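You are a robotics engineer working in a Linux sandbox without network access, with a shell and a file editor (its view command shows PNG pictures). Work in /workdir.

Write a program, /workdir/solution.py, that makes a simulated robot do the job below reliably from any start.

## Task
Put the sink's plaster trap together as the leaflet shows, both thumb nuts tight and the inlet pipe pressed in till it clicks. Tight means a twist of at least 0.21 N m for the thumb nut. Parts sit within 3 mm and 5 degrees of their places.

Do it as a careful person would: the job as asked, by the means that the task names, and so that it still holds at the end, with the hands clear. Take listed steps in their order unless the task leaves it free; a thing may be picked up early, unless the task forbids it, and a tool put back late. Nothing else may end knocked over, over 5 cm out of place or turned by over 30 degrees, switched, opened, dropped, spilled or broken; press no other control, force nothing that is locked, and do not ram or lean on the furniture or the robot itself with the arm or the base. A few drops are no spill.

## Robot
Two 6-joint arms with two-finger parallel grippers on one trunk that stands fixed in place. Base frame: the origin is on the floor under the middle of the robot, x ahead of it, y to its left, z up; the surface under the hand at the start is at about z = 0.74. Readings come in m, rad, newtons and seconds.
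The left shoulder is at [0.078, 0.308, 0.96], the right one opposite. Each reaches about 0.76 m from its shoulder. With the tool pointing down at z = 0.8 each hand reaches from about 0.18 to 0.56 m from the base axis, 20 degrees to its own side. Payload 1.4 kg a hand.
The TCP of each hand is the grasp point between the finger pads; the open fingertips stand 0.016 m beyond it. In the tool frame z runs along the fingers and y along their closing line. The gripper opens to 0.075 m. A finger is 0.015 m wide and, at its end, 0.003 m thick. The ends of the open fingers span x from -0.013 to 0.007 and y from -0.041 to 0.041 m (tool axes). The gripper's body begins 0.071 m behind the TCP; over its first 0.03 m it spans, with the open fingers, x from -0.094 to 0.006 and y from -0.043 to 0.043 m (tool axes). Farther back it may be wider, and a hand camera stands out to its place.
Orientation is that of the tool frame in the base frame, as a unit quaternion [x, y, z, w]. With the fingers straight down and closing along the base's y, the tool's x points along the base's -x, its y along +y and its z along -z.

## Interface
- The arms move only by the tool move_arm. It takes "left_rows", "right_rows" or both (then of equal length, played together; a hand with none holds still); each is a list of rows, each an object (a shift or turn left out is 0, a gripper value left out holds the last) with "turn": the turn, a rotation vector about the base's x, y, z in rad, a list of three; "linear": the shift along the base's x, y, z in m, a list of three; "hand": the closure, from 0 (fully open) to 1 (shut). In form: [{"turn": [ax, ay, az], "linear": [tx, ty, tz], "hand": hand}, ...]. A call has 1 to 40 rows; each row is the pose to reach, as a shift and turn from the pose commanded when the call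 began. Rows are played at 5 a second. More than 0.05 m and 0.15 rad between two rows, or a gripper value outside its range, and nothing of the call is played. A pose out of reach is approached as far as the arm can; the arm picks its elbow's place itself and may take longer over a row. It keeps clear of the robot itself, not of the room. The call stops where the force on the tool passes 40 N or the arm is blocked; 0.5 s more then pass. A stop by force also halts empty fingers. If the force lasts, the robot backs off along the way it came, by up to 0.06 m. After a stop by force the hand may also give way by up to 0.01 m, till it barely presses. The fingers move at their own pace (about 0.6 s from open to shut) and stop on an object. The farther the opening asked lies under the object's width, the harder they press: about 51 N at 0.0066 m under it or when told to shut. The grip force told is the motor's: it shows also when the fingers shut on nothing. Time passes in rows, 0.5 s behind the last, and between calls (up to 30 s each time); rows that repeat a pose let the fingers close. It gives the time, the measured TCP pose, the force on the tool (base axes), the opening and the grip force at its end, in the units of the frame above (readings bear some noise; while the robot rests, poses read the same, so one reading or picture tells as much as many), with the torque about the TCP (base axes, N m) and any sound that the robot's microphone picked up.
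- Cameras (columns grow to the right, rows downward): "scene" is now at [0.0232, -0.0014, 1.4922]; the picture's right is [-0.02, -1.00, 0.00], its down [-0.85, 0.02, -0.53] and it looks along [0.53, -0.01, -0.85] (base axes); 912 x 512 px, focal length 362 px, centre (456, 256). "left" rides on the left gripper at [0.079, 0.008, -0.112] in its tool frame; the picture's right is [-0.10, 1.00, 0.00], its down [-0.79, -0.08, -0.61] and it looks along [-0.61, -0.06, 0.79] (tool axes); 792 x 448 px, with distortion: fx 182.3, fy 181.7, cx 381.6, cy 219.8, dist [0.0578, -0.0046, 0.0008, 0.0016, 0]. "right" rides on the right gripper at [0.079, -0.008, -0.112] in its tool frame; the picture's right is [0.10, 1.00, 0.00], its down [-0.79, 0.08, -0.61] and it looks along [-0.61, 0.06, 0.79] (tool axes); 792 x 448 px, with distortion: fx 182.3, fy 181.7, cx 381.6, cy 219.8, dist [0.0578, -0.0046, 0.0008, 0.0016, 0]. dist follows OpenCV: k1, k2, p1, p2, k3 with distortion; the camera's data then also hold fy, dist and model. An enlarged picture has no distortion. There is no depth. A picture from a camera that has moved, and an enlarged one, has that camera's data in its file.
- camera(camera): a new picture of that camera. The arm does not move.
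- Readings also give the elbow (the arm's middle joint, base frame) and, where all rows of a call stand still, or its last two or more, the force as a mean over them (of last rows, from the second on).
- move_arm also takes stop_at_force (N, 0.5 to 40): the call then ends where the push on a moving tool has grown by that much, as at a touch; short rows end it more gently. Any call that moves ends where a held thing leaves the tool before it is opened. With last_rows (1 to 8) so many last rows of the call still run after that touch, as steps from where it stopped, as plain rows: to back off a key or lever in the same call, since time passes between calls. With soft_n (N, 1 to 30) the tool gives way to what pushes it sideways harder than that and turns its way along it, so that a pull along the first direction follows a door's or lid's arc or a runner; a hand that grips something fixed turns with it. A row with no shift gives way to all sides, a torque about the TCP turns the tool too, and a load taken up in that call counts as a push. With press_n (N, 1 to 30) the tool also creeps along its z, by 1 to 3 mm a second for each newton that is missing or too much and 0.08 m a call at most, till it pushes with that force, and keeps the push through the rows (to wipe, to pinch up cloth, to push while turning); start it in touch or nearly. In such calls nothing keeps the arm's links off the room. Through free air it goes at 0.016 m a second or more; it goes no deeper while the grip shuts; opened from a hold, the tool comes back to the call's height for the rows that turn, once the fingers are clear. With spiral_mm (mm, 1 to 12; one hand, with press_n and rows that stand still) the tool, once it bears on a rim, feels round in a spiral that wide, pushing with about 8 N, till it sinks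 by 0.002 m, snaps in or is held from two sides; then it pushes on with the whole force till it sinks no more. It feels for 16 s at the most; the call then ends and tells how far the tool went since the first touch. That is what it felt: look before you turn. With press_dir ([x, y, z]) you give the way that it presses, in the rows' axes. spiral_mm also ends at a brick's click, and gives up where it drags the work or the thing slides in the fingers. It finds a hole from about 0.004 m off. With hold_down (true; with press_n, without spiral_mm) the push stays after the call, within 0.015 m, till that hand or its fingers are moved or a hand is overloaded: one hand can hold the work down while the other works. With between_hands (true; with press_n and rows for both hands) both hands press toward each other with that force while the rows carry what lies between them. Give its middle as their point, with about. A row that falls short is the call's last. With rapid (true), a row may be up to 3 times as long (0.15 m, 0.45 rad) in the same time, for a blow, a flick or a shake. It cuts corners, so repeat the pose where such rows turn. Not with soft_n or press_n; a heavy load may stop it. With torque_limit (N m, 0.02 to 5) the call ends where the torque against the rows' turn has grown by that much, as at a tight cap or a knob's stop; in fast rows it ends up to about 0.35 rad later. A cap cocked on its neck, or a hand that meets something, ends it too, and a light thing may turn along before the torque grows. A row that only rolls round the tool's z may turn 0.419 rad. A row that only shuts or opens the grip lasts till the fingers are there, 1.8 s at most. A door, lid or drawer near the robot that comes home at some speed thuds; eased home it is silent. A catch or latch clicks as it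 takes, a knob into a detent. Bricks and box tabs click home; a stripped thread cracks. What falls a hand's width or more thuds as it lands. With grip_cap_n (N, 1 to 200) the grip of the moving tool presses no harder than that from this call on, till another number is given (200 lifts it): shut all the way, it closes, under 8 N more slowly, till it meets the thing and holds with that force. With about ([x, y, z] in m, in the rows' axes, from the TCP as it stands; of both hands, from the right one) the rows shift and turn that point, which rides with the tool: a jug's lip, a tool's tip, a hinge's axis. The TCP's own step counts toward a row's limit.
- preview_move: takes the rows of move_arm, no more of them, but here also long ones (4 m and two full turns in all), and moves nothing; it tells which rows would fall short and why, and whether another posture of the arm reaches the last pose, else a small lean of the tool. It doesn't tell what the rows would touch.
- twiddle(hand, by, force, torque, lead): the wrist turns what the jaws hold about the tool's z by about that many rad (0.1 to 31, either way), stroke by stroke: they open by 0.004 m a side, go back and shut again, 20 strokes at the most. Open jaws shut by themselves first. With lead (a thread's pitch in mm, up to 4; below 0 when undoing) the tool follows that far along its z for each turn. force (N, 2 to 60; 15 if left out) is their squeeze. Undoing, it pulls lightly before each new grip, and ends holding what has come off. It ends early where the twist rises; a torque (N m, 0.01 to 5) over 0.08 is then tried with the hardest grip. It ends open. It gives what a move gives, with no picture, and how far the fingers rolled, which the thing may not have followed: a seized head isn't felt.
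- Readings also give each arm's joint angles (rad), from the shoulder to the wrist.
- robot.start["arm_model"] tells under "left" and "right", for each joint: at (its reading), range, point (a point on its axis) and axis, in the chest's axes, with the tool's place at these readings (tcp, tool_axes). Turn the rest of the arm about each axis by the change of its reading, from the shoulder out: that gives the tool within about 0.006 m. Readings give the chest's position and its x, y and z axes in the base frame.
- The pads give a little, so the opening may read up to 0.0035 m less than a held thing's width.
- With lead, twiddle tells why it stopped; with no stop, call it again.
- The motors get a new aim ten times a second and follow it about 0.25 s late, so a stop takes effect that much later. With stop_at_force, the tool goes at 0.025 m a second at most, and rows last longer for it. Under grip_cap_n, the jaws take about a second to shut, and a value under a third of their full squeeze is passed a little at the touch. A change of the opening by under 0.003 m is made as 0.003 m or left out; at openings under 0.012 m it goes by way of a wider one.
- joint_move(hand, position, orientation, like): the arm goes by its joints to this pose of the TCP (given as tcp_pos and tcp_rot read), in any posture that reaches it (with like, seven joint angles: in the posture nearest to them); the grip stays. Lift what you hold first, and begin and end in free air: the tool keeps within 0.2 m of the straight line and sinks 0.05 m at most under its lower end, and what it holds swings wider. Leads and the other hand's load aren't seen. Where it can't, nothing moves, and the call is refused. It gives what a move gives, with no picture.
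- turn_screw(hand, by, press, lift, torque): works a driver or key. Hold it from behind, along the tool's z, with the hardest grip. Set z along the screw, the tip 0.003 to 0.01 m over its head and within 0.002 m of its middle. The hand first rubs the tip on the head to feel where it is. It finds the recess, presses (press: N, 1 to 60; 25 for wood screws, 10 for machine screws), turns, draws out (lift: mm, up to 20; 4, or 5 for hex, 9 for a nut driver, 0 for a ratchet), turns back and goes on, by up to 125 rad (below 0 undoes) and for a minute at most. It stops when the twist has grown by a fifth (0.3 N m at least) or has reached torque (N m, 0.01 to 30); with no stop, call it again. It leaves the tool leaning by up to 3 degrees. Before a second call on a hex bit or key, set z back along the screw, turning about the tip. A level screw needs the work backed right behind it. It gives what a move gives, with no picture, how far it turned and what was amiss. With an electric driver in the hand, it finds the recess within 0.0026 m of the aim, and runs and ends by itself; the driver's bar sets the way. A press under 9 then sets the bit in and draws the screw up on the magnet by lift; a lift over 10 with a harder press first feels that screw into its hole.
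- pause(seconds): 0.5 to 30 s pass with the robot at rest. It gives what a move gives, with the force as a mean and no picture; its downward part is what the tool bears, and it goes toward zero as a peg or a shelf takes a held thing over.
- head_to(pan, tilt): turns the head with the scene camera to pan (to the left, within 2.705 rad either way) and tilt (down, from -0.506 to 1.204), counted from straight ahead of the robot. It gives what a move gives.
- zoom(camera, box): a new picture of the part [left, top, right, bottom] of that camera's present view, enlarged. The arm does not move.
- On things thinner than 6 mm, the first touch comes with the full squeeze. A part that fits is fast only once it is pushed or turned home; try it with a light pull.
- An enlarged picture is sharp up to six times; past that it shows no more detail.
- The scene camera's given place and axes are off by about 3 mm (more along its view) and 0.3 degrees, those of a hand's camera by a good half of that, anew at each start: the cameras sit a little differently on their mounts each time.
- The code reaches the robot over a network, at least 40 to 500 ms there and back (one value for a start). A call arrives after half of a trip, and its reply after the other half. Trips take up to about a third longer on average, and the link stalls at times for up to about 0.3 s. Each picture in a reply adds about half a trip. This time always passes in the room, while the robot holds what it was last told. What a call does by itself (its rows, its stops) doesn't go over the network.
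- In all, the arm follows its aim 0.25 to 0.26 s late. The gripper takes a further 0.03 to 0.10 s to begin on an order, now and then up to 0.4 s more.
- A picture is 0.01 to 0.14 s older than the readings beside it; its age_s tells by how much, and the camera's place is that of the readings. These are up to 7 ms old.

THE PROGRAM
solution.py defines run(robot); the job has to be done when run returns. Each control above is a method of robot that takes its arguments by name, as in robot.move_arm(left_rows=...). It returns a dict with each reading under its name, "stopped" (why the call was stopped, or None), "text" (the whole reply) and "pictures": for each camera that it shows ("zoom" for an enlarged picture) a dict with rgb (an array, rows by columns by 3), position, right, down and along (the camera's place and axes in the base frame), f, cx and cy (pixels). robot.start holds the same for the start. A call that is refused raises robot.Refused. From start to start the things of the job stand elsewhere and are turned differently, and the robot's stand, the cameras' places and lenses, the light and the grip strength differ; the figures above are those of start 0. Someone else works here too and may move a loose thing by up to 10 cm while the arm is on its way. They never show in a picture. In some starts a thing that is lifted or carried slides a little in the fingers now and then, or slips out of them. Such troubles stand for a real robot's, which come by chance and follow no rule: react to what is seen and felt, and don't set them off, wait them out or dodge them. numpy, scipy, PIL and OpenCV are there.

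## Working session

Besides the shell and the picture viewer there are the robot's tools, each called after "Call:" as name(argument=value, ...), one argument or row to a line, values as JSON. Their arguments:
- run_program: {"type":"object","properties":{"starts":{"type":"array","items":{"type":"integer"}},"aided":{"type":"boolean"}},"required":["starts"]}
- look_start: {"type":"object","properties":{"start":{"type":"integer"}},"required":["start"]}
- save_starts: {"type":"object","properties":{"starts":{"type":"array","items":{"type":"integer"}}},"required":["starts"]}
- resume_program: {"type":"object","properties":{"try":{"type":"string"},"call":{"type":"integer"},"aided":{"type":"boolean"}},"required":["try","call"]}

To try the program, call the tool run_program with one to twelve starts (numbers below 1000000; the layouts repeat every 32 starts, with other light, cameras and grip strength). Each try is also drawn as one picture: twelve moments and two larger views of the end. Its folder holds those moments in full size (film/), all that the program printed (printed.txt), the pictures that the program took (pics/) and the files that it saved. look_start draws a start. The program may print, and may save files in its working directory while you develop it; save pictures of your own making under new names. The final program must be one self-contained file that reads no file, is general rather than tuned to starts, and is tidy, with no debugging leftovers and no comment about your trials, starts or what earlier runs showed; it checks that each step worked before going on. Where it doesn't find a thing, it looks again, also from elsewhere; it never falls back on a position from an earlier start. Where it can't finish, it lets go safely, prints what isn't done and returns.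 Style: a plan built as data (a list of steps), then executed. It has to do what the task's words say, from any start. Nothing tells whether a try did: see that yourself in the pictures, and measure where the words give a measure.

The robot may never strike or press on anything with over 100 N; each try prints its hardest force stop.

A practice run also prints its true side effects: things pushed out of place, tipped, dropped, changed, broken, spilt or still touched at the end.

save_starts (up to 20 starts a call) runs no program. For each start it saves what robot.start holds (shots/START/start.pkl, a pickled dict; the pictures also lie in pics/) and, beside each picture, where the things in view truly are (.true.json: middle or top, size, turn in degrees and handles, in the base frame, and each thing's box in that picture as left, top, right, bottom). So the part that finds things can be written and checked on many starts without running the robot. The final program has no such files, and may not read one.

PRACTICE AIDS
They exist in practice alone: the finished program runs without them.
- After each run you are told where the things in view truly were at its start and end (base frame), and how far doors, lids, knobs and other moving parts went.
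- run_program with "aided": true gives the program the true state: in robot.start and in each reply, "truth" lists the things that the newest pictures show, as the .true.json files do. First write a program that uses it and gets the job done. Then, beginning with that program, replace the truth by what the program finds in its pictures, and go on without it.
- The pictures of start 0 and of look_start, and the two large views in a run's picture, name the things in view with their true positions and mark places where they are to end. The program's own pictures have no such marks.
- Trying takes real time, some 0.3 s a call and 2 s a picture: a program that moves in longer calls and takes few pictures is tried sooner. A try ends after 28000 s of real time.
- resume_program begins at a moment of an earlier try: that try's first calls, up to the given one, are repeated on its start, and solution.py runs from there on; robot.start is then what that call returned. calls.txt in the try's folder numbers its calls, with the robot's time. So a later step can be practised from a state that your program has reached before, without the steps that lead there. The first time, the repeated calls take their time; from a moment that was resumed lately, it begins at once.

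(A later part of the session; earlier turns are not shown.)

```bash
cd /workdir; cat src/a_geometry.py src/b_shapes.py
```

```text
"""Assemble the plaster trap: weirs, strainer basket, lid, thumb nuts and inlet pipe.

Parts are found and measured by fitting their edges to the pictures. Every carry is planned
against a height map of the table, and every fit is aimed by looking at the held part and
its seat in the same pictures. Lengths are in metres unless a name or a docstring says mm.
"""
import re
from contextlib import suppress
from dataclasses import dataclass, field, replace
from functools import cache
from itertools import product

import cv2
import numpy as np
from scipy import ndimage
from scipy.spatial import distance
from scipy.spatial.transform import Rotation

MM = 0.001
DEG = np.pi / 180
TABLE = 0.74
X, Y, Z = np.eye(3)


class Trouble(Exception):
    """A step could not be carried out as planned."""


# ---------------------------------------------------------------- rigid motions

def pose(shift=(0, 0, 0), turn=(0, 0, 0)):
    """Homogeneous transform from a shift and a rotation vector."""
    T = np.eye(4)
    T[:3, :3] = cv2.Rodrigues(np.array(turn, float))[0]
    T[:3, 3] = shift
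    return T


def spin(axis, angle):
    """A turn about an axis through the origin, or a stack of them for an array of angles."""
    x, y, z = axis
    K = np.array([[0, -z, y, 0], [z, 0, -x, 0], [-y, x, 0, 0], [0, 0, 0, 0]])
    angle = np.asarray(angle, float)[..., None, None]
    return np.eye(4) + np.sin(angle) * K + (1 - np.cos(angle)) * (K @ K)


def from_axes(x, y, z, origin):
    T = np.eye(4)
    T[:3] = np.column_stack([x, y, z, origin])
    u, _, v = np.linalg.svd(T[:3, :3])
    T[:3, :3] = u @ v
    return T


def inv(T):
    return np.linalg.inv(T)


def twist(x):
    return pose(x[:3], x[3:])


def untwist(T):
    return np.r_[T[:3, 3], Rotation.from_matrix(T[:3, :3]).as_rotvec()]


def apply(T, points):
    """Transform points by one pose or by a stack of poses."""
    points = np.asarray(points, float)
    shift = T[..., None, :3, 3] if points.ndim > 1 else T[..., :3, 3]
    return points @ np.swapaxes(T[..., :3, :3], -1, -2) + shift


def shifted(T, by):
    T = T.copy()
    T[..., :3, 3] += by
    return T


def gap(A, B):
    """Distance and angle between two poses."""
    x = untwist(inv(A) @ B)
    return np.linalg.norm(x[:3]), np.linalg.norm(x[3:])


def between(A, B, share):
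    turn = Rotation.from_matrix(B[:3, :3] @ A[:3, :3].T).as_rotvec()
    T = pose(turn=turn * share) @ A
    T[:3, 3] = A[:3, 3] + share * (B[:3, 3] - A[:3, 3])
    return T


def yaw_of(T):
    return np.arctan2(T[..., 1, 0], T[..., 0, 0])


def tilt_of(T):
    return np.arccos(np.clip(T[..., 2, 2], -1, 1))


def on_table(x, y, yaw=0.0):
    return pose((x, y, TABLE), Z * yaw)


# ---------------------------------------------------------------- arm kinematics

BASE = np.array([0.06, -0.3, 0.96])
SHOULDER, UPPER_ARM, WRIST_LINK = 0.02, 0.264, 0.074
FOREARM, FOREARM_BEND = np.hypot(0.06, 0.245), np.arctan2(0.06, 0.245)
TCP_OFFSET = np.array([0.044, 0.0, 0.1663])
JOINT_MIN = np.array([-2.583, -1.536, 0.035, -1.536, 0.035, -2.059])
JOINT_MAX = np.array([3.019, 2.059, 3.054, 1.536, 3.107, 2.059])
DECK_CORNER = np.array([0.162, 0.848])
HAND_BALLS = np.array([(-29, 0, -54, 78), (86, 0, -110, 28), (-44, 0, -200, 80)]) * MM
MIRROR = np.diag([1.0, -1.0, 1.0, 1.0])
SIDES = ("left", "right")


def links(side, q):
    """Poses of the shoulder, elbow, wrist and tool for six joint angles, or for rows of them."""
    q = np.transpose(q)
    shoulder = shifted(spin(Z, q[0]), BASE) @ shifted(spin(Y, q[1]), X * SHOULDER)
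    elbow = shoulder @ shifted(spin(Y, q[2]), Z * UPPER_ARM)
    wrist = elbow @ shifted(spin(Y, q[3]), (-0.06, 0, 0.245))
    tool = wrist @ shifted(spin(X, q[4] - np.pi / 2), Z * WRIST_LINK) @ spin(Z, q[5]) @ pose(TCP_OFFSET)
    frames = np.array([shoulder, elbow, wrist, tool])
    return MIRROR @ frames @ MIRROR if side == "left" else frames


def forward(side, q):
    return links(side, q)[3]


def body_gap(T):
    """How far the right hand at T stays from the robot's deck and from its own shoulder."""
    balls = apply(T, HAND_BALLS[:, :3])
    deck = np.linalg.norm(np.maximum(balls[..., ::2] - DECK_CORNER, 0), axis=-1) - HAND_BALLS[:, 3]
    return np.minimum(deck.min(-1), np.linalg.norm(balls[..., 2, :] - BASE, axis=-1) - 0.19)


def inverse(side, T):
    """Joint angles for a tool pose (or a stack of them), and by what length it is within reach."""
    if side == "left":
        T = MIRROR @ T @ MIRROR
    R = T[..., :3, :3]
    centre = T[..., :3, 3] - R @ TCP_OFFSET - BASE
    heading = np.arctan2(centre[..., 1], centre[..., 0])
    c, s = np.cos(heading), np.sin(heading)
    across = c[..., None] * R[..., 1, :] - s[..., None] * R[..., 0, :]
    pitch = np.arctan2(c * R[..., 0, 2] + s * R[..., 1, 2], R[..., 2, 2])
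    pitch = np.where(pitch < -1, pitch + 2 * np.pi, pitch)
    out = np.hypot(centre[..., 0], centre[..., 1]) - SHOULDER - WRIST_LINK * np.sin(pitch)
    up = centre[..., 2] - WRIST_LINK * np.cos(pitch)
    reach = np.hypot(out, up)
    bend = np.arccos(np.clip(
        (reach ** 2 - UPPER_ARM ** 2 - FOREARM ** 2) / (2 * UPPER_ARM * FOREARM), -1, 1))
    shoulder = np.arctan2(out, up) - np.arctan2(
        FOREARM * np.sin(bend), UPPER_ARM + FOREARM * np.cos(bend))
    elbow = bend + FOREARM_BEND
    q = np.stack([heading, shoulder, elbow, pitch - shoulder - elbow,
                  np.arccos(np.clip(across[..., 2], -1, 1)),
                  np.arctan2(across[..., 0], across[..., 1])], -1)
    return q, np.minimum(UPPER_ARM + FOREARM - reach, body_gap(T))
# ---------------------------------------------------------------- shapes

ROUND = 24


class Shape:
    """Solids, which hide and obstruct things, and edges, which show in pictures. Built in mm."""

    def __init__(self, step=4, middle=(0, 0, 0), symmetry=1):
        self.step, self.middle = step * MM, np.array(middle) * MM
        self.symmetry = symmetry
        self.boxes, self.tubes, self.lines, self.circles = [], [], [], []
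        self.marks = {}
        self.clouds = {}

    def turn_between(self, A, B):
        """The angle between two poses, leaving out turns that make no difference to the shape."""
        if self.symmetry == ROUND:
            return tilt_of(inv(A) @ B)
        return min(gap(A @ spin(Z, 2 * np.pi * k / self.symmetry), B)[1] for k in range(self.symmetry))

    def line(self, a, b):
        self.lines.append((np.array(a) * MM, np.array(b) * MM))

    def outline(self, *corners):
        for a, b in zip(corners, corners[1:] + corners[:1]):
            self.line(a, b)

    def wire(self, x, y, z):
        for i, j in product((0, 1), repeat=2):
            self.line((x[0], y[i], z[j]), (x[1], y[i], z[j]))
            self.line((x[i], y[0], z[j]), (x[i], y[1], z[j]))
            self.line((x[i], y[j], z[0]), (x[i], y[j], z[1]))

    def box(self, x, y, z, edges=True):
        self.boxes.append(np.sort([x, y, z], 1).T * MM)
        if edges:
            self.wire(x, y, z)

    def circle(self, centre, axis, radius):
        self.circles.append((np.array(centre) * MM, axis, radius * MM))

    def tube(self, foot, axis, length, radius, bore=0.0, rims=(0, 1), mouths=()):
        """A cylinder; rims and mouths name the ends whose outer and inner circles show."""
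        self.tubes.append((np.array(foot) * MM, axis, length * MM, radius * MM, bore * MM))
        for ends, r in ((rims, radius), (mouths, bore)):
            for end in ends:
                self.circle(foot + np.eye(3)[axis] * length * end, axis, r)

    def mark(self, colour, points):
        """Points at which a picture should show the given colour class."""
        self.marks[colour] = np.array(list(points), float) * MM

    def edges(self, eye, step):
        """Points along the edges and outlines that can be seen from eye, with their directions."""
        lines = list(self.lines)
        for foot, axis, length, radius, _ in self.tubes:
            along = np.eye(3)[axis]
            out = (eye - foot) * (1 - along)
            ratio = min(radius / np.linalg.norm(out), 0.999)
            out /= np.linalg.norm(out)
            for side in (-1, 1):
                p = foot + radius * (out * ratio + side * np.cross(along, out) * np.sqrt(1 - ratio ** 2))
                lines.append((p, p + along * length))
        a, b = np.array(lines).transpose(1, 0, 2)
        length = np.linalg.norm(b - a, axis=1)
        count = np.rint(length / step).astype(int)
        which = np.repeat(np.arange(len(a)), count)
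        share = (np.arange(len(which)) - (np.cumsum(count) - count)[which] + 0.5) / count[which]
        points = [a[which] + share[:, None] * (b - a)[which]]
        directions = [((b - a) / length[:, None])[which]]
        for centre, axis, radius in self.circles:
            angle = np.linspace(0, 2 * np.pi, max(8, int(2 * np.pi * radius / step)), endpoint=False)
            radial = np.roll(np.stack([0 * angle, np.cos(angle), np.sin(angle)], 1), axis, 1)
            points.append(centre + radius * radial)
            directions.append(np.cross(np.eye(3)[axis], radial))
        points, directions = np.vstack(points), np.vstack(directions)
        shown = ~self.hides(points, eye)
        return points[shown], directions[shown]

    def hides(self, points, eye):
        """Which of the points the solids hide from eye."""
        ray = eye - points
        far = np.linalg.norm(ray, axis=1)
        ray /= far[:, None]
        ray[np.abs(ray) < 1e-9] = 1e-9
        hidden = np.zeros(len(points), bool)
        if self.boxes:
            a, b = (np.array(self.boxes).transpose(1, 0, 2)[:, :, None] - points) / ray
            inside = (np.minimum(np.maximum(a, b).min(2), far) - np.maximum(np.minimum(a, b).max(2), 0))
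            hidden |= (inside > 0.3 * MM).any(0)
        for foot, axis, length, radius, bore in self.tubes:
            p, flat = points - foot, 1 - np.eye(3)[axis]
            a, b = -p[:, axis] / ray[:, axis], (length - p[:, axis]) / ray[:, axis]
            A, B, C = ray ** 2 @ flat, (ray * p) @ flat, p ** 2 @ flat
            root = np.sqrt(np.maximum(B * B - A * (C - (radius - 0.1 * MM) ** 2), 0))
            enter = np.maximum(np.maximum(np.minimum(a, b), (-B - root) / A), 0)
            leave = np.minimum(np.minimum(np.maximum(a, b), (-B + root) / A), far)
            widest = np.maximum(A * enter ** 2 + 2 * B * enter, A * leave ** 2 + 2 * B * leave) + C
            hidden |= (leave - enter > 0.3 * MM) & (widest > (bore + 0.1 * MM) ** 2)
        return hidden

    def cloud(self, step):
        """Points all over the surface of the solids."""
        if step not in self.clouds:
            def spread(a, b):
                return np.linspace(a, b, int(np.ceil(abs(b - a) / step)) + 1)
            points = []
            for low, high in self.boxes:
                grid = np.array(list(product(*map(spread, low, high))))
                points.append(grid[((grid == low) | (grid == high)).any(1)])
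            for foot, axis, length, radius, bore in self.tubes:
                for r in spread(bore, radius):
                    angle = np.linspace(0, 2 * np.pi, max(8, int(2 * np.pi * r / step)), endpoint=False)
                    for h in spread(0, length):
                        ring = np.stack([h + 0 * angle, r * np.cos(angle), r * np.sin(angle)], 1)
                        points.append(foot + np.roll(ring, axis, 1))
            self.clouds[step] = np.vstack(points)
        return self.clouds[step]


def ring_of(radius, z, count=8, x=0):
    return [(x + radius * np.cos(a), radius * np.sin(a), z)
            for a in np.arange(count) * 2 * np.pi / count]


SLOTS = {"blue": -28, "yellow": 13, "green": 54}
WEIR_HEIGHTS = {"blue": 76, "yellow": 66, "green": 56}
RACK_SLOTS = (-40, 0, 40)
FLOOR, RIM, STUD_TOP, STUD_Y, INLET_X, RACK_FLOOR = 4, 84, 104, 64, -62, 6
LID_THICKNESS, COLLAR_TOP, NUT_HEIGHT = 4, 20, 16


def tank_shape():
    """Origin under the middle of the body, x towards the outlet."""
    s = Shape(5, (0, 0, 60))
    s.wire((-96.7, 96.7), (-51.7, 51.7), (0.3, 83.6))
    s.wire((-93.1, 93.1), (-48.1, 48.1), (FLOOR, 83.6))
    s.box((-96.7, 96.7), (-51.7, 51.7), (0.3, FLOOR), edges=False)
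    for side in (-1, 1):
        s.box((side * 93.1, side * 96.7), (-51.7, 51.7), (0.3, 83.6), edges=False)
        s.box((-96.7, 96.7), (side * 48.1, side * 51.7), (0.3, 83.6), edges=False)
        s.box((-13.6, 13.6), (side * 51.7, side * 75.5), (72.5, 83.5))
        s.tube((0, side * STUD_Y, 83.5), 2, STUD_TOP - 83.5, 2.3, rims=(1,))
        for slot, face in product(SLOTS.values(), (-1, 1)):
            s.box((slot + 3 * face, slot + 7.1 * face), (side * 42.2, side * 48.1), (FLOOR, 76.3))
    s.tube((INLET_X, 0, FLOOR), 2, 9.4, 25.1, 21.5, rims=(1,), mouths=(1,))
    s.tube((96.7, 0, 52), 0, 12.2, 19.8)
    s.tube((108.9, 0, 52), 0, 15, 16, 12.6, mouths=(1,))
    s.outline((-48, -51.7, 25), (48, -51.7, 25), (48, -51.7, 45), (-48, -51.7, 45))
    s.mark("dark", product((-75, -45, -10, 30, 75), (-28, 0, 28), (RIM,)))
    return s


def weir_shape(colour):
    """Origin under the middle, x across the plate."""
    height = WEIR_HEIGHTS[colour]
    s = Shape(3, (0, 0, height / 2), 2)
    s.box((-2.5, 2.5), (-47, 47), (0, height))
    s.mark(colour, product((0,), (-40, -20, 0, 20, 40), (height - 1, height - 10, height - 25)))
    return s


def rack_shape():
    s = Shape(4, (0, 0, 10), 2)
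    for x in ((-56, -43.1), (-36.9, -3.1), (3.1, 36.9), (43.1, 56)):
        s.box(x, (-35.5, 35.5), (0, 21))
    return s


def basket_shape():
    s = Shape(2.5, (0, 0, 38), ROUND)
    s.tube((0, 0, 0), 2, 63, 21, rims=(0,))
    s.tube((0, 0, 63), 2, 13, 24, 18, mouths=(1,))
    s.mark("red", ring_of(21, 75, 12))
    return s


def lid_shape():
    """Origin under the middle, with the axes of the tank that it closes."""
    s = Shape(4, (0, 0, 8))
    s.box((-97, 97), (-52, 52), (0, LID_THICKNESS))
    for side in (-1, 1):
        s.box((-14, 14), (side * 52, side * 76), (0, LID_THICKNESS))
        s.circle((0, side * STUD_Y, LID_THICKNESS), 2, 3.8)
    s.box((-23, 43), (-6.2, 6.2), (LID_THICKNESS, 25.7))
    s.tube((INLET_X, 0, LID_THICKNESS), 2, COLLAR_TOP - LID_THICKNESS, 20.4, 16.5, mouths=(0, 1))
    s.mark("dark", [(x, 0, 16) for x in (-15, 0, 15, 35)] + ring_of(18.5, 14, 4, INLET_X)
           + list(product((-8, 8), (-66, 66), (LID_THICKNESS,))))
    s.mark("pale", product((-80, -35, 35, 80), (-40, 40), (LID_THICKNESS,)))
    return s


def nut_shape():
    s = Shape(1.5, (0, 0, NUT_HEIGHT / 2), ROUND)
    s.tube((0, 0, 0), 2, 4, 8, 3.3, rims=())
    s.tube((0, 0, 4), 2, NUT_HEIGHT - 4, 14, 3.3, mouths=(1,))
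    s.mark("dark", ring_of(8, 4) + [(0, 0, 0)])
    return s


def pipe_shape():
    """Origin in the middle of the narrow end, z towards the wide end."""
    s = Shape(2.5, (0, 0, 29), ROUND)
    s.tube((0, 0, 0), 2, 40, 16, 13.4, mouths=(0,))
    s.tube((0, 0, 40), 2, 18, 21, 17.5, mouths=(1,))
    s.mark("pale", ring_of(8, 22, 4) + ring_of(8, 34, 4))
    return s


LEAFLET_LEAN = 29 * DEG


def leaflet_shape():
    """Origin in the middle of the lower edge, x along it, z up the leaning board."""
    s = Shape(12, (0, 0, 150))
    s.box((-210, 210), (0, 45), (0, 304), edges=False)
    s.outline((-210, 0, 0), (210, 0, 0), (210, 0, 304), (-210, 0, 304))
    s.outline((-201, 0, 7), (201, 0, 7), (201, 0, 273), (-201, 0, 273))
    s.line((-201, 0, 140), (201, 0, 140))
    s.line((0, 0, 7), (0, 0, 273))
    s.mark("pale", product((-190, -110, -90, -10, 10, 90, 110, 190), (0,), (16, 148)))
    return s


FINGER_STATIONS = ((16, -10, 5, 3), (6, -14, 7, 4), (-8, -26, 7, 8), (-25, -44, 7, 15),
                   (-42, -64, 7, 22), (-60, -92, 7, 28))


@cache
def hand_shape(opening, with_camera):
    """The gripper at an opening in mm, as blocks in the tool frame."""
    s, half = Shape(), opening / 2
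    for side in (-1, 1):
        for (z1, *_), (z0, back, front, thick) in zip(FINGER_STATIONS, FINGER_STATIONS[1:]):
            s.box((back, front), (side * (half - 0.5), side * (half + thick)), (z0, z1 + 1), False)
    s.box((-94, 10), (-half - 30, half + 30), (-75, -58), False)
    s.box((-94, 10), (-45, 45), (-101, -75), False)
    s.box((-78, -10), (-34, 34), (-275, -101), False)
    if with_camera:
        s.box((-10, 75), (-14, 14), (-136, -116), False)
        s.box((62, 101), (-24, 24), (-146, -110), False)
    return s


def link_shape(x, z):
    s = Shape()
    s.box(x, (-36, 36), z, False)
    return s


LINK_SHAPES = (link_shape((-36, 36), (0, 300)), link_shape((-90, 30), (-30, 260)),
               link_shape((-36, 36), (-30, 100)))


@cache
def finger_points(opening):
    """Points on the fingers at an opening in mm, close enough to feel out narrow gaps."""
    stations = np.array(FINGER_STATIONS, float)[::-1]
    points = []
    for z in (16, 10, 3, -5, -14, -24, -35, -47):
        back, front, thick = (np.interp(z, stations[:, 0], column) for column in stations.T[1:])
        for x in np.linspace(back, front, int((front - back) / 8) + 2):
            points += [(x, side * (opening / 2 + out), z) for side in (-1, 1) for out in (0, thick)]
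    return np.array(points) * MM


@cache
def palm_points(opening):
    points = hand_shape(opening, True).cloud(22 * MM)
    return points[points[:, 2] < -55 * MM]
```

```bash
cd /workdir; cat src/c_vision.py src/d_belief.py
```

```text
# ---------------------------------------------------------------- pictures

DIRECTIONS = 8
COLOURS = ("dark", "pale", "red", "green", "blue", "yellow")


def ramp(value, low, high):
    return np.clip((value - low) / (high - low), 0, 1)


def edge_strength(slope, brightness):
    """How surely a slope of brightness per pixel is an edge, from 0 to 1."""
    contrast = (slope / (0.012 * brightness + 1.2)) ** 2
    return contrast / (contrast + 2) * (contrast > 0.5)


def widen(image, radius, rows=True):
    size = 2 * int(round(radius)) + 1
    kernel = cv2.getStructuringElement(cv2.MORPH_ELLIPSE, (size, size)) if rows else np.ones((1, size))
    return cv2.blur(cv2.dilate(image, kernel), kernel.shape[::-1])


class View:
    """One picture without distortion, with the pose that its camera reported."""

    def __init__(self, camera, picture):
        self.camera = camera
        self.reported = from_axes(*(picture[key] for key in ("right", "down", "along", "position")))
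        self.focal = picture["f"]
        self.centre = np.array([picture["cx"], picture["cy"]]) - 0.5
        self.rgb = cv2.GaussianBlur(np.asarray(picture["rgb"], np.float32), (0, 0), 0.8)
        self.size = np.array(self.rgb.shape[1::-1])

    def pixels(self, C, points):
        """Where points show that are given in a frame with the pose C before the camera."""
        p = apply(C, points)
        return p[..., :2] / np.maximum(p[..., 2:], 0.01) * self.focal + self.centre

    def shows(self, pixels, margin=4):
        return ((pixels > margin) & (pixels < self.size - 1 - margin)).all(-1)

    def outline(self, shape, C, step):
        """Visible edge points of a shape, fewer where an edge is foreshortened, with their pixels and
        the edges' normals in the picture."""
        points, directions = shape.edges(inv(C)[:3, 3], step)
        pixels = self.pixels(C, points)
        along = self.pixels(C, points + directions * 1e-4) - pixels
        length = np.linalg.norm(along, axis=1) + 1e-12
        share = np.minimum(length / (0.6 * np.percentile(length, 90)), 1)
        kept = np.diff(np.floor(np.cumsum(share)), prepend=0) > 0
        return points[kept], pixels[kept], along[kept, ::-1] * (-1, 1) / length[kept, None]

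    def edges_across(self, pixels, normals, reach):
        """Offsets and strengths of the edges on a line across each of the pixels."""
        steps = np.arange(-reach - 2, reach + 3)
        line = pixels[:, None] + normals[:, None] * steps[:, None]
        profile = 0
        for aside in (-2, 0, 2):
            spots = (line + normals[:, None, ::-1] * (-aside, aside)).astype(np.float32)
            profile += cv2.remap(self.rgb, spots, None, cv2.INTER_LINEAR,
                                 borderMode=cv2.BORDER_REPLICATE) / 3
        change = profile[:, 2:] - profile[:, :-2]
        slope = np.sqrt(np.einsum("ijk,ijk->ij", change, change) / 12)
        before, here, after = slope[:, :-2], slope[:, 1:-1], slope[:, 2:]
        peak = (here >= before) & (here > after)
        offsets = steps[2:-2] + peak * 0.5 * (before - after) / np.minimum(before - 2 * here + after, -1e-6)
        return offsets, (peak * edge_strength(here, profile[:, 2:-2, 1])).astype(np.float32)

    def balanced(self):
        """The picture relative to the colour of the table, which is its commonest light one."""
        sample = self.rgb[::8, ::8].reshape(-1, 3)
        order = np.argsort(sample.min(1))
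        return self.rgb / np.median(sample[order[len(order) * 6 // 10:len(order) * 9 // 10]], 0)

    def colours(self):
        """How well each pixel belongs to each of the colour classes."""
        r, g, b = self.balanced().transpose(2, 0, 1)
        light = (r + g + b) / 3 + 0.05
        return np.array([1 - ramp(light, 0.55, 0.9), ramp(light, 0.4, 0.7),
                         ramp((r - np.maximum(g, b)) / light, 0.25, 0.6),
                         ramp((g - np.maximum(r, b)) / light, 0.1, 0.3),
                         ramp((b - np.maximum(r, g)) / light, 0.2, 0.5),
                         ramp((np.minimum(r, g) - b) / light, 0.35, 0.7)], np.float32)

    def slopes(self):
        """Edge strength and the direction of the edge's normal at each pixel."""
        dx, dy = (cv2.Sobel(self.rgb, cv2.CV_32F, *order, scale=1 / 8) for order in ((1, 0), (0, 1)))
        xx, yy, xy = (np.einsum("ijk,ijk->ij", a, b) / 3 for a, b in ((dx, dx), (dy, dy), (dx, dy)))
        return edge_strength(np.sqrt(xx + yy), self.rgb[..., 1]), np.arctan2(2 * xy, xx - yy) / 2


# ---------------------------------------------------------------- fitting a shape to a picture

@dataclass
class Fit:
    """A pose before the camera, what the edges tell about it, and how well they bear it out."""
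    C: np.ndarray
    information: np.ndarray
    pull: np.ndarray
    support: float
    shown: float


def edge_model(view, shape, C, hidden):
    """The edge points in view, and how their pixels move across the edges with a twist of C."""
    points, pixels, normals = view.outline(shape, C, shape.step)
    p = apply(C, points)
    keep = view.shows(pixels) & (p[:, 2] > 0.03) & ~hidden(p)
    points, pixels, normals, p = points[keep], pixels[keep], normals[keep], p[keep]
    scale = view.focal / p[:, 2:]
    across = scale * np.c_[normals, -(normals * p[:, :2]).sum(1) / p[:, 2]] @ C[:3, :3]
    blur = np.hypot(0.7, 0.25 * MM * scale)
    return pixels, normals, np.c_[across, np.cross(points, across)], blur, keep.mean()


def best_twist(view, pixels, normals, jacobian, blur, root):
    """Annealed random search for the twist, of covariance root @ root.T, that meets most edges."""
    rng = np.random.default_rng(0)
    some = rng.permutation(len(pixels))[:220]
    moves = (jacobian[some] @ root).astype(np.float32)
    spread = np.linalg.norm(moves, axis=1).mean()
    reach = int(min(170, 3 * spread + 5))
    strengths = view.edges_across(pixels[some], normals[some], reach)[1]
    starts = np.arange(len(some)) * (2 * reach + 1)
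    guesses = np.vstack([np.zeros(6), rng.normal(size=(int(min(4000, 300 * spread)), 6))])
    finest = max(blur.mean(), 1)
    width = max(spread / 5, finest)
    while True:
        spots = np.clip(guesses.astype(np.float32) @ moves.T + (reach + 0.5), 0, 2 * reach).astype(np.int32)
        met = widen(strengths, width, rows=False).ravel()[spots + starts].mean(1)
        best = guesses[np.argsort(0.006 * (guesses ** 2).sum(1) - met)[:50]]
        if width <= finest:
            return root @ best[0]
        width = max(width / 1.5, finest)
        scatter = np.linalg.cholesky(inv(moves.T @ moves / len(some) / width ** 2 + np.eye(6)))
        guesses = np.vstack([best, np.repeat(best, 30, 0) + rng.normal(size=(1500, 6)) @ scatter.T * 0.7])


def fit_edges(view, shape, expected, covariance, hidden):
    """Fit a shape that is expected at a pose before the camera; None where too little shows."""
    root = np.linalg.cholesky(covariance + 1e-12 * np.eye(6))
    prior, C = inv(root @ root.T), expected
    for share in (1.0, 0.25, 0, 0):
        pixels, normals, jacobian, blur, shown = edge_model(view, shape, C, hidden)
        if len(pixels) < 20:
            return None
        if share:
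            C = C @ twist(best_twist(view, pixels, normals, jacobian, blur, root * share))
            continue
        offsets, strengths = view.edges_across(pixels, normals, int(6 * blur.mean() + 6))
        x, away, rows = np.zeros(6), untwist(inv(expected) @ C), np.arange(len(pixels))
        for slack in (2.0, 1.5, 1.2, 1.0, 1.0):
            weights = strengths * np.exp(-0.5 * ((offsets - (jacobian @ x)[:, None]) / (slack * blur)) ** 2)
            nearest = weights.argmax(1)
            weight, offset = weights[rows, nearest], offsets[rows, nearest]
            trust = weight / (0.6 * blur[:, 0]) ** 2 * min(1, 20 / (weight.sum() + 1e-9))
            information = (jacobian.T * trust) @ jacobian
            x = np.linalg.solve(information + 0.4 * prior, (jacobian.T * trust) @ offset - 0.4 * prior @ away)
        C = C @ twist(x)
    chance = (strengths.mean(1) * 2.5 * blur[:, 0]).mean()
    pull = (jacobian.T * trust) @ (offset - jacobian @ x)
    return Fit(C, information, pull, weight.mean() - 0.5 * chance, shown)


# ---------------------------------------------------------------- searching the table

class Search:
    """Looks for shapes on the table by sliding their colours and edges over one picture."""

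    PAD = 160

    def __init__(self, view, camera_pose, region, cell=3 * MM):
        self.view, self.C, self.region, self.cell = view, inv(camera_pose), region, cell
        middle = np.append(np.mean(region, 0), TABLE)
        radius = max(1, 0.7 * cell * view.focal / apply(self.C, middle)[2])
        strength, normal = view.slopes()
        layers = [widen(strength * np.cos(normal - k * np.pi / DIRECTIONS) ** 8, radius)
                  for k in range(DIRECTIONS)]
        layers = list(layers - 0.7 * np.mean(layers, 0)) + [widen(c, radius / 2) for c in view.colours()]
        self.layers = np.pad(np.array(layers, np.float32), ((0, 0), (self.PAD,) * 2, (self.PAD,) * 2))

    def index(self, pixels, layer=0):
        column, row = np.rint(pixels).astype(np.int32).T
        return (layer * self.layers.shape[1] + row) * self.layers.shape[2] + column

    def score(self, cells, template):
        return self.layers.take(cells[:, None] + template, mode="clip").mean(1)

    def candidates(self, shape, rests, count, tile=0.09):
        """The likeliest poses, best first; rests are the poses it can have at the table's origin."""
        grid = np.arange(-tile / 2, tile / 2, self.cell)
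        shifts = np.array(list(product(grid, grid, [0])))
        corners = [np.arange(low + tile / 2, high + tile / 2, tile) for low, high in zip(*self.region)]
        found = []
        for x, y in product(*corners):
            middle = apply(rests[0], shape.middle) * Z + (x, y, TABLE)
            pixels = self.view.pixels(self.C, middle + shifts)
            shown = np.flatnonzero(self.view.shows(pixels))
            cells, anchor = self.index(pixels[shown] + self.PAD), self.view.pixels(self.C, middle)
            for T in shifted(rests, (x, y, TABLE)) if len(shown) else ():
                tint = np.min([self.score(cells, self.index(
                    self.view.pixels(self.C @ T, points) - anchor, DIRECTIONS + COLOURS.index(colour)))
                    for colour, points in shape.marks.items()], 0)
                likely = np.flatnonzero(tint > 0.55)
                if len(likely):
                    _, pixels, normals = self.view.outline(shape, self.C @ T, 2.5 * shape.step)
                    layer = np.rint(np.arctan2(*normals.T[::-1]) / np.pi * DIRECTIONS).astype(int) % DIRECTIONS
                    score = np.zeros((len(grid),) * 2)
                    score.flat[shown[likely]] = self.score(cells[likely], self.index(pixels - anchor, layer)) * tint[likely]
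                    peaks = np.flatnonzero((score == ndimage.maximum_filter(score, 7)) & (score > 0.12))
                    found += [(score.flat[peak], shifted(T, shifts[peak])) for peak in peaks]
        found.sort(key=lambda item: -item[0])
        chosen = []
        for score, T in found:
            if all(np.linalg.norm(apply(T, shape.middle) - apply(U, shape.middle)) > 4 * self.cell
                   or shape.turn_between(T, U) > 40 * DEG for _, U in chosen):
                chosen.append((score, T))
            if len(chosen) == count:
                break
        return chosen
# ---------------------------------------------------------------- what is known

def spread(shift, turn):
    """Standard deviations of a twist, from mm and degrees."""
    return np.r_[np.ones(3) * shift * MM, np.ones(3) * turn * DEG]


class Belief:
    """One Gaussian over blocks of six errors each: of cameras, of joints and of the parts' poses."""

    def __init__(self):
        self.slices, self.mean, self.covariance = {}, np.zeros(0), np.zeros((0, 0))

    def __getitem__(self, name):
        return self.mean[self.slices[name]]

    def forget(self, name, deviations, keep=0.0):
        """Let a block fall back, wholly or in part, to zero with the given deviations."""
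        if name not in self.slices:
            self.slices[name] = slice(len(self.mean), len(self.mean) + 6)
            self.mean, self.covariance = np.pad(self.mean, (0, 6)), np.pad(self.covariance, (0, 6))
        block = self.slices[name]
        self.mean[block] *= keep
        self.covariance[block] *= keep
        self.covariance[:, block] *= keep
        self.doubt(name, deviations * np.sqrt(1 - keep ** 2))

    def doubt(self, name, deviations):
        """Widen a block by six independent deviations, or along each row of a matrix."""
        block, rows = self.slices[name], np.diag(deviations) if np.ndim(deviations) == 1 else deviations
        self.covariance[block, block] += rows.T @ rows

    def jacobian(self, predict, names):
        """How the pose that predict() returns is twisted by the errors of the named blocks."""
        back, H = inv(predict()), np.zeros((6, len(self.mean)))
        for name, k in product(names, range(6)):
            i = self.slices[name].start + k
            self.mean[i] += 1e-6
            D = (back @ predict()) / 1e-6
            self.mean[i] -= 1e-6
            H[:, i] = D[0, 3], D[1, 3], D[2, 3], D[2, 1], D[0, 2], D[1, 0]
        return H

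    def uncertainty(self, predict, names):
        H = self.jacobian(predict, names)
        return H @ self.covariance @ H.T

    def learn(self, predict, names, fit):
        """Iterated Kalman update with a fit of the pose that predict() returns."""
        before = self.mean.copy()
        for _ in range(3):
            H = self.jacobian(predict, names)
            gain = self.covariance @ H.T @ inv(fit.information @ H @ self.covariance @ H.T + np.eye(6))
            miss = H @ (self.mean - before) - untwist(inv(fit.C) @ predict())
            self.mean = before + gain @ (fit.information @ miss + fit.pull)
        self.covariance -= gain @ fit.information @ H @ self.covariance
        self.covariance = (self.covariance + self.covariance.T) / 2


class Part:
    """A thing with a pose on the table (parent None), in a hand or on another part.
    One that sways can lean about its y axis while it stands on the table."""

    def __init__(self, belief, name, shape, rests, sway=0.0):
        self.belief, self.name, self.shape, self.rests, self.sway = belief, name, shape, rests, sway
        self.parent = self.local = self.pivot = None

    def put(self, T, deviations, parent=None, pivot=None):
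        """Start anew from a pose; its errors are along the parent's axes and about the pivot."""
        self.parent = parent
        self.local = T if parent is None else inv(parent.pose()) @ T
        self.pivot = apply(self.local, self.shape.middle) if pivot is None else pivot
        self.belief.forget(self.name, deviations)
        self.loosen()

    def loosen(self, deviations=np.zeros(6)):
        """Allow that it has moved or swayed unseen."""
        self.belief.doubt(self.name, deviations)
        if self.parent is None:
            axis = self.local[:3, 1] * self.sway
            self.belief.doubt(self.name, np.r_[np.cross(axis, self.pivot - self.local[:3, 3]), axis][None])

    def lose(self):
        self.parent = self.local = None

    def root(self):
        """The part on which this one sits, or else itself."""
        return self.parent if isinstance(self.parent, Part) else self

    def known(self):
        return self.root().local is not None

    def relative(self):
        error = self.belief[self.name]
        return pose(self.pivot + error[:3], error[3:]) @ shifted(self.local, -self.pivot)

    def pose(self):
        return self.relative() if self.parent is None else self.parent.pose() @ self.relative()

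    def steadied(self):
        """Its pose without the sway, which the fingers take out as they shut."""
        T = self.pose()
        return pose(T[:3, 3], Z * yaw_of(T)) if self.parent is None and tilt_of(T) < 4 * self.sway else T

    def middle(self):
        return apply(self.pose(), self.shape.middle)

    def blocks(self):
        return [self.name] + ([] if self.parent is None else self.parent.blocks())
```

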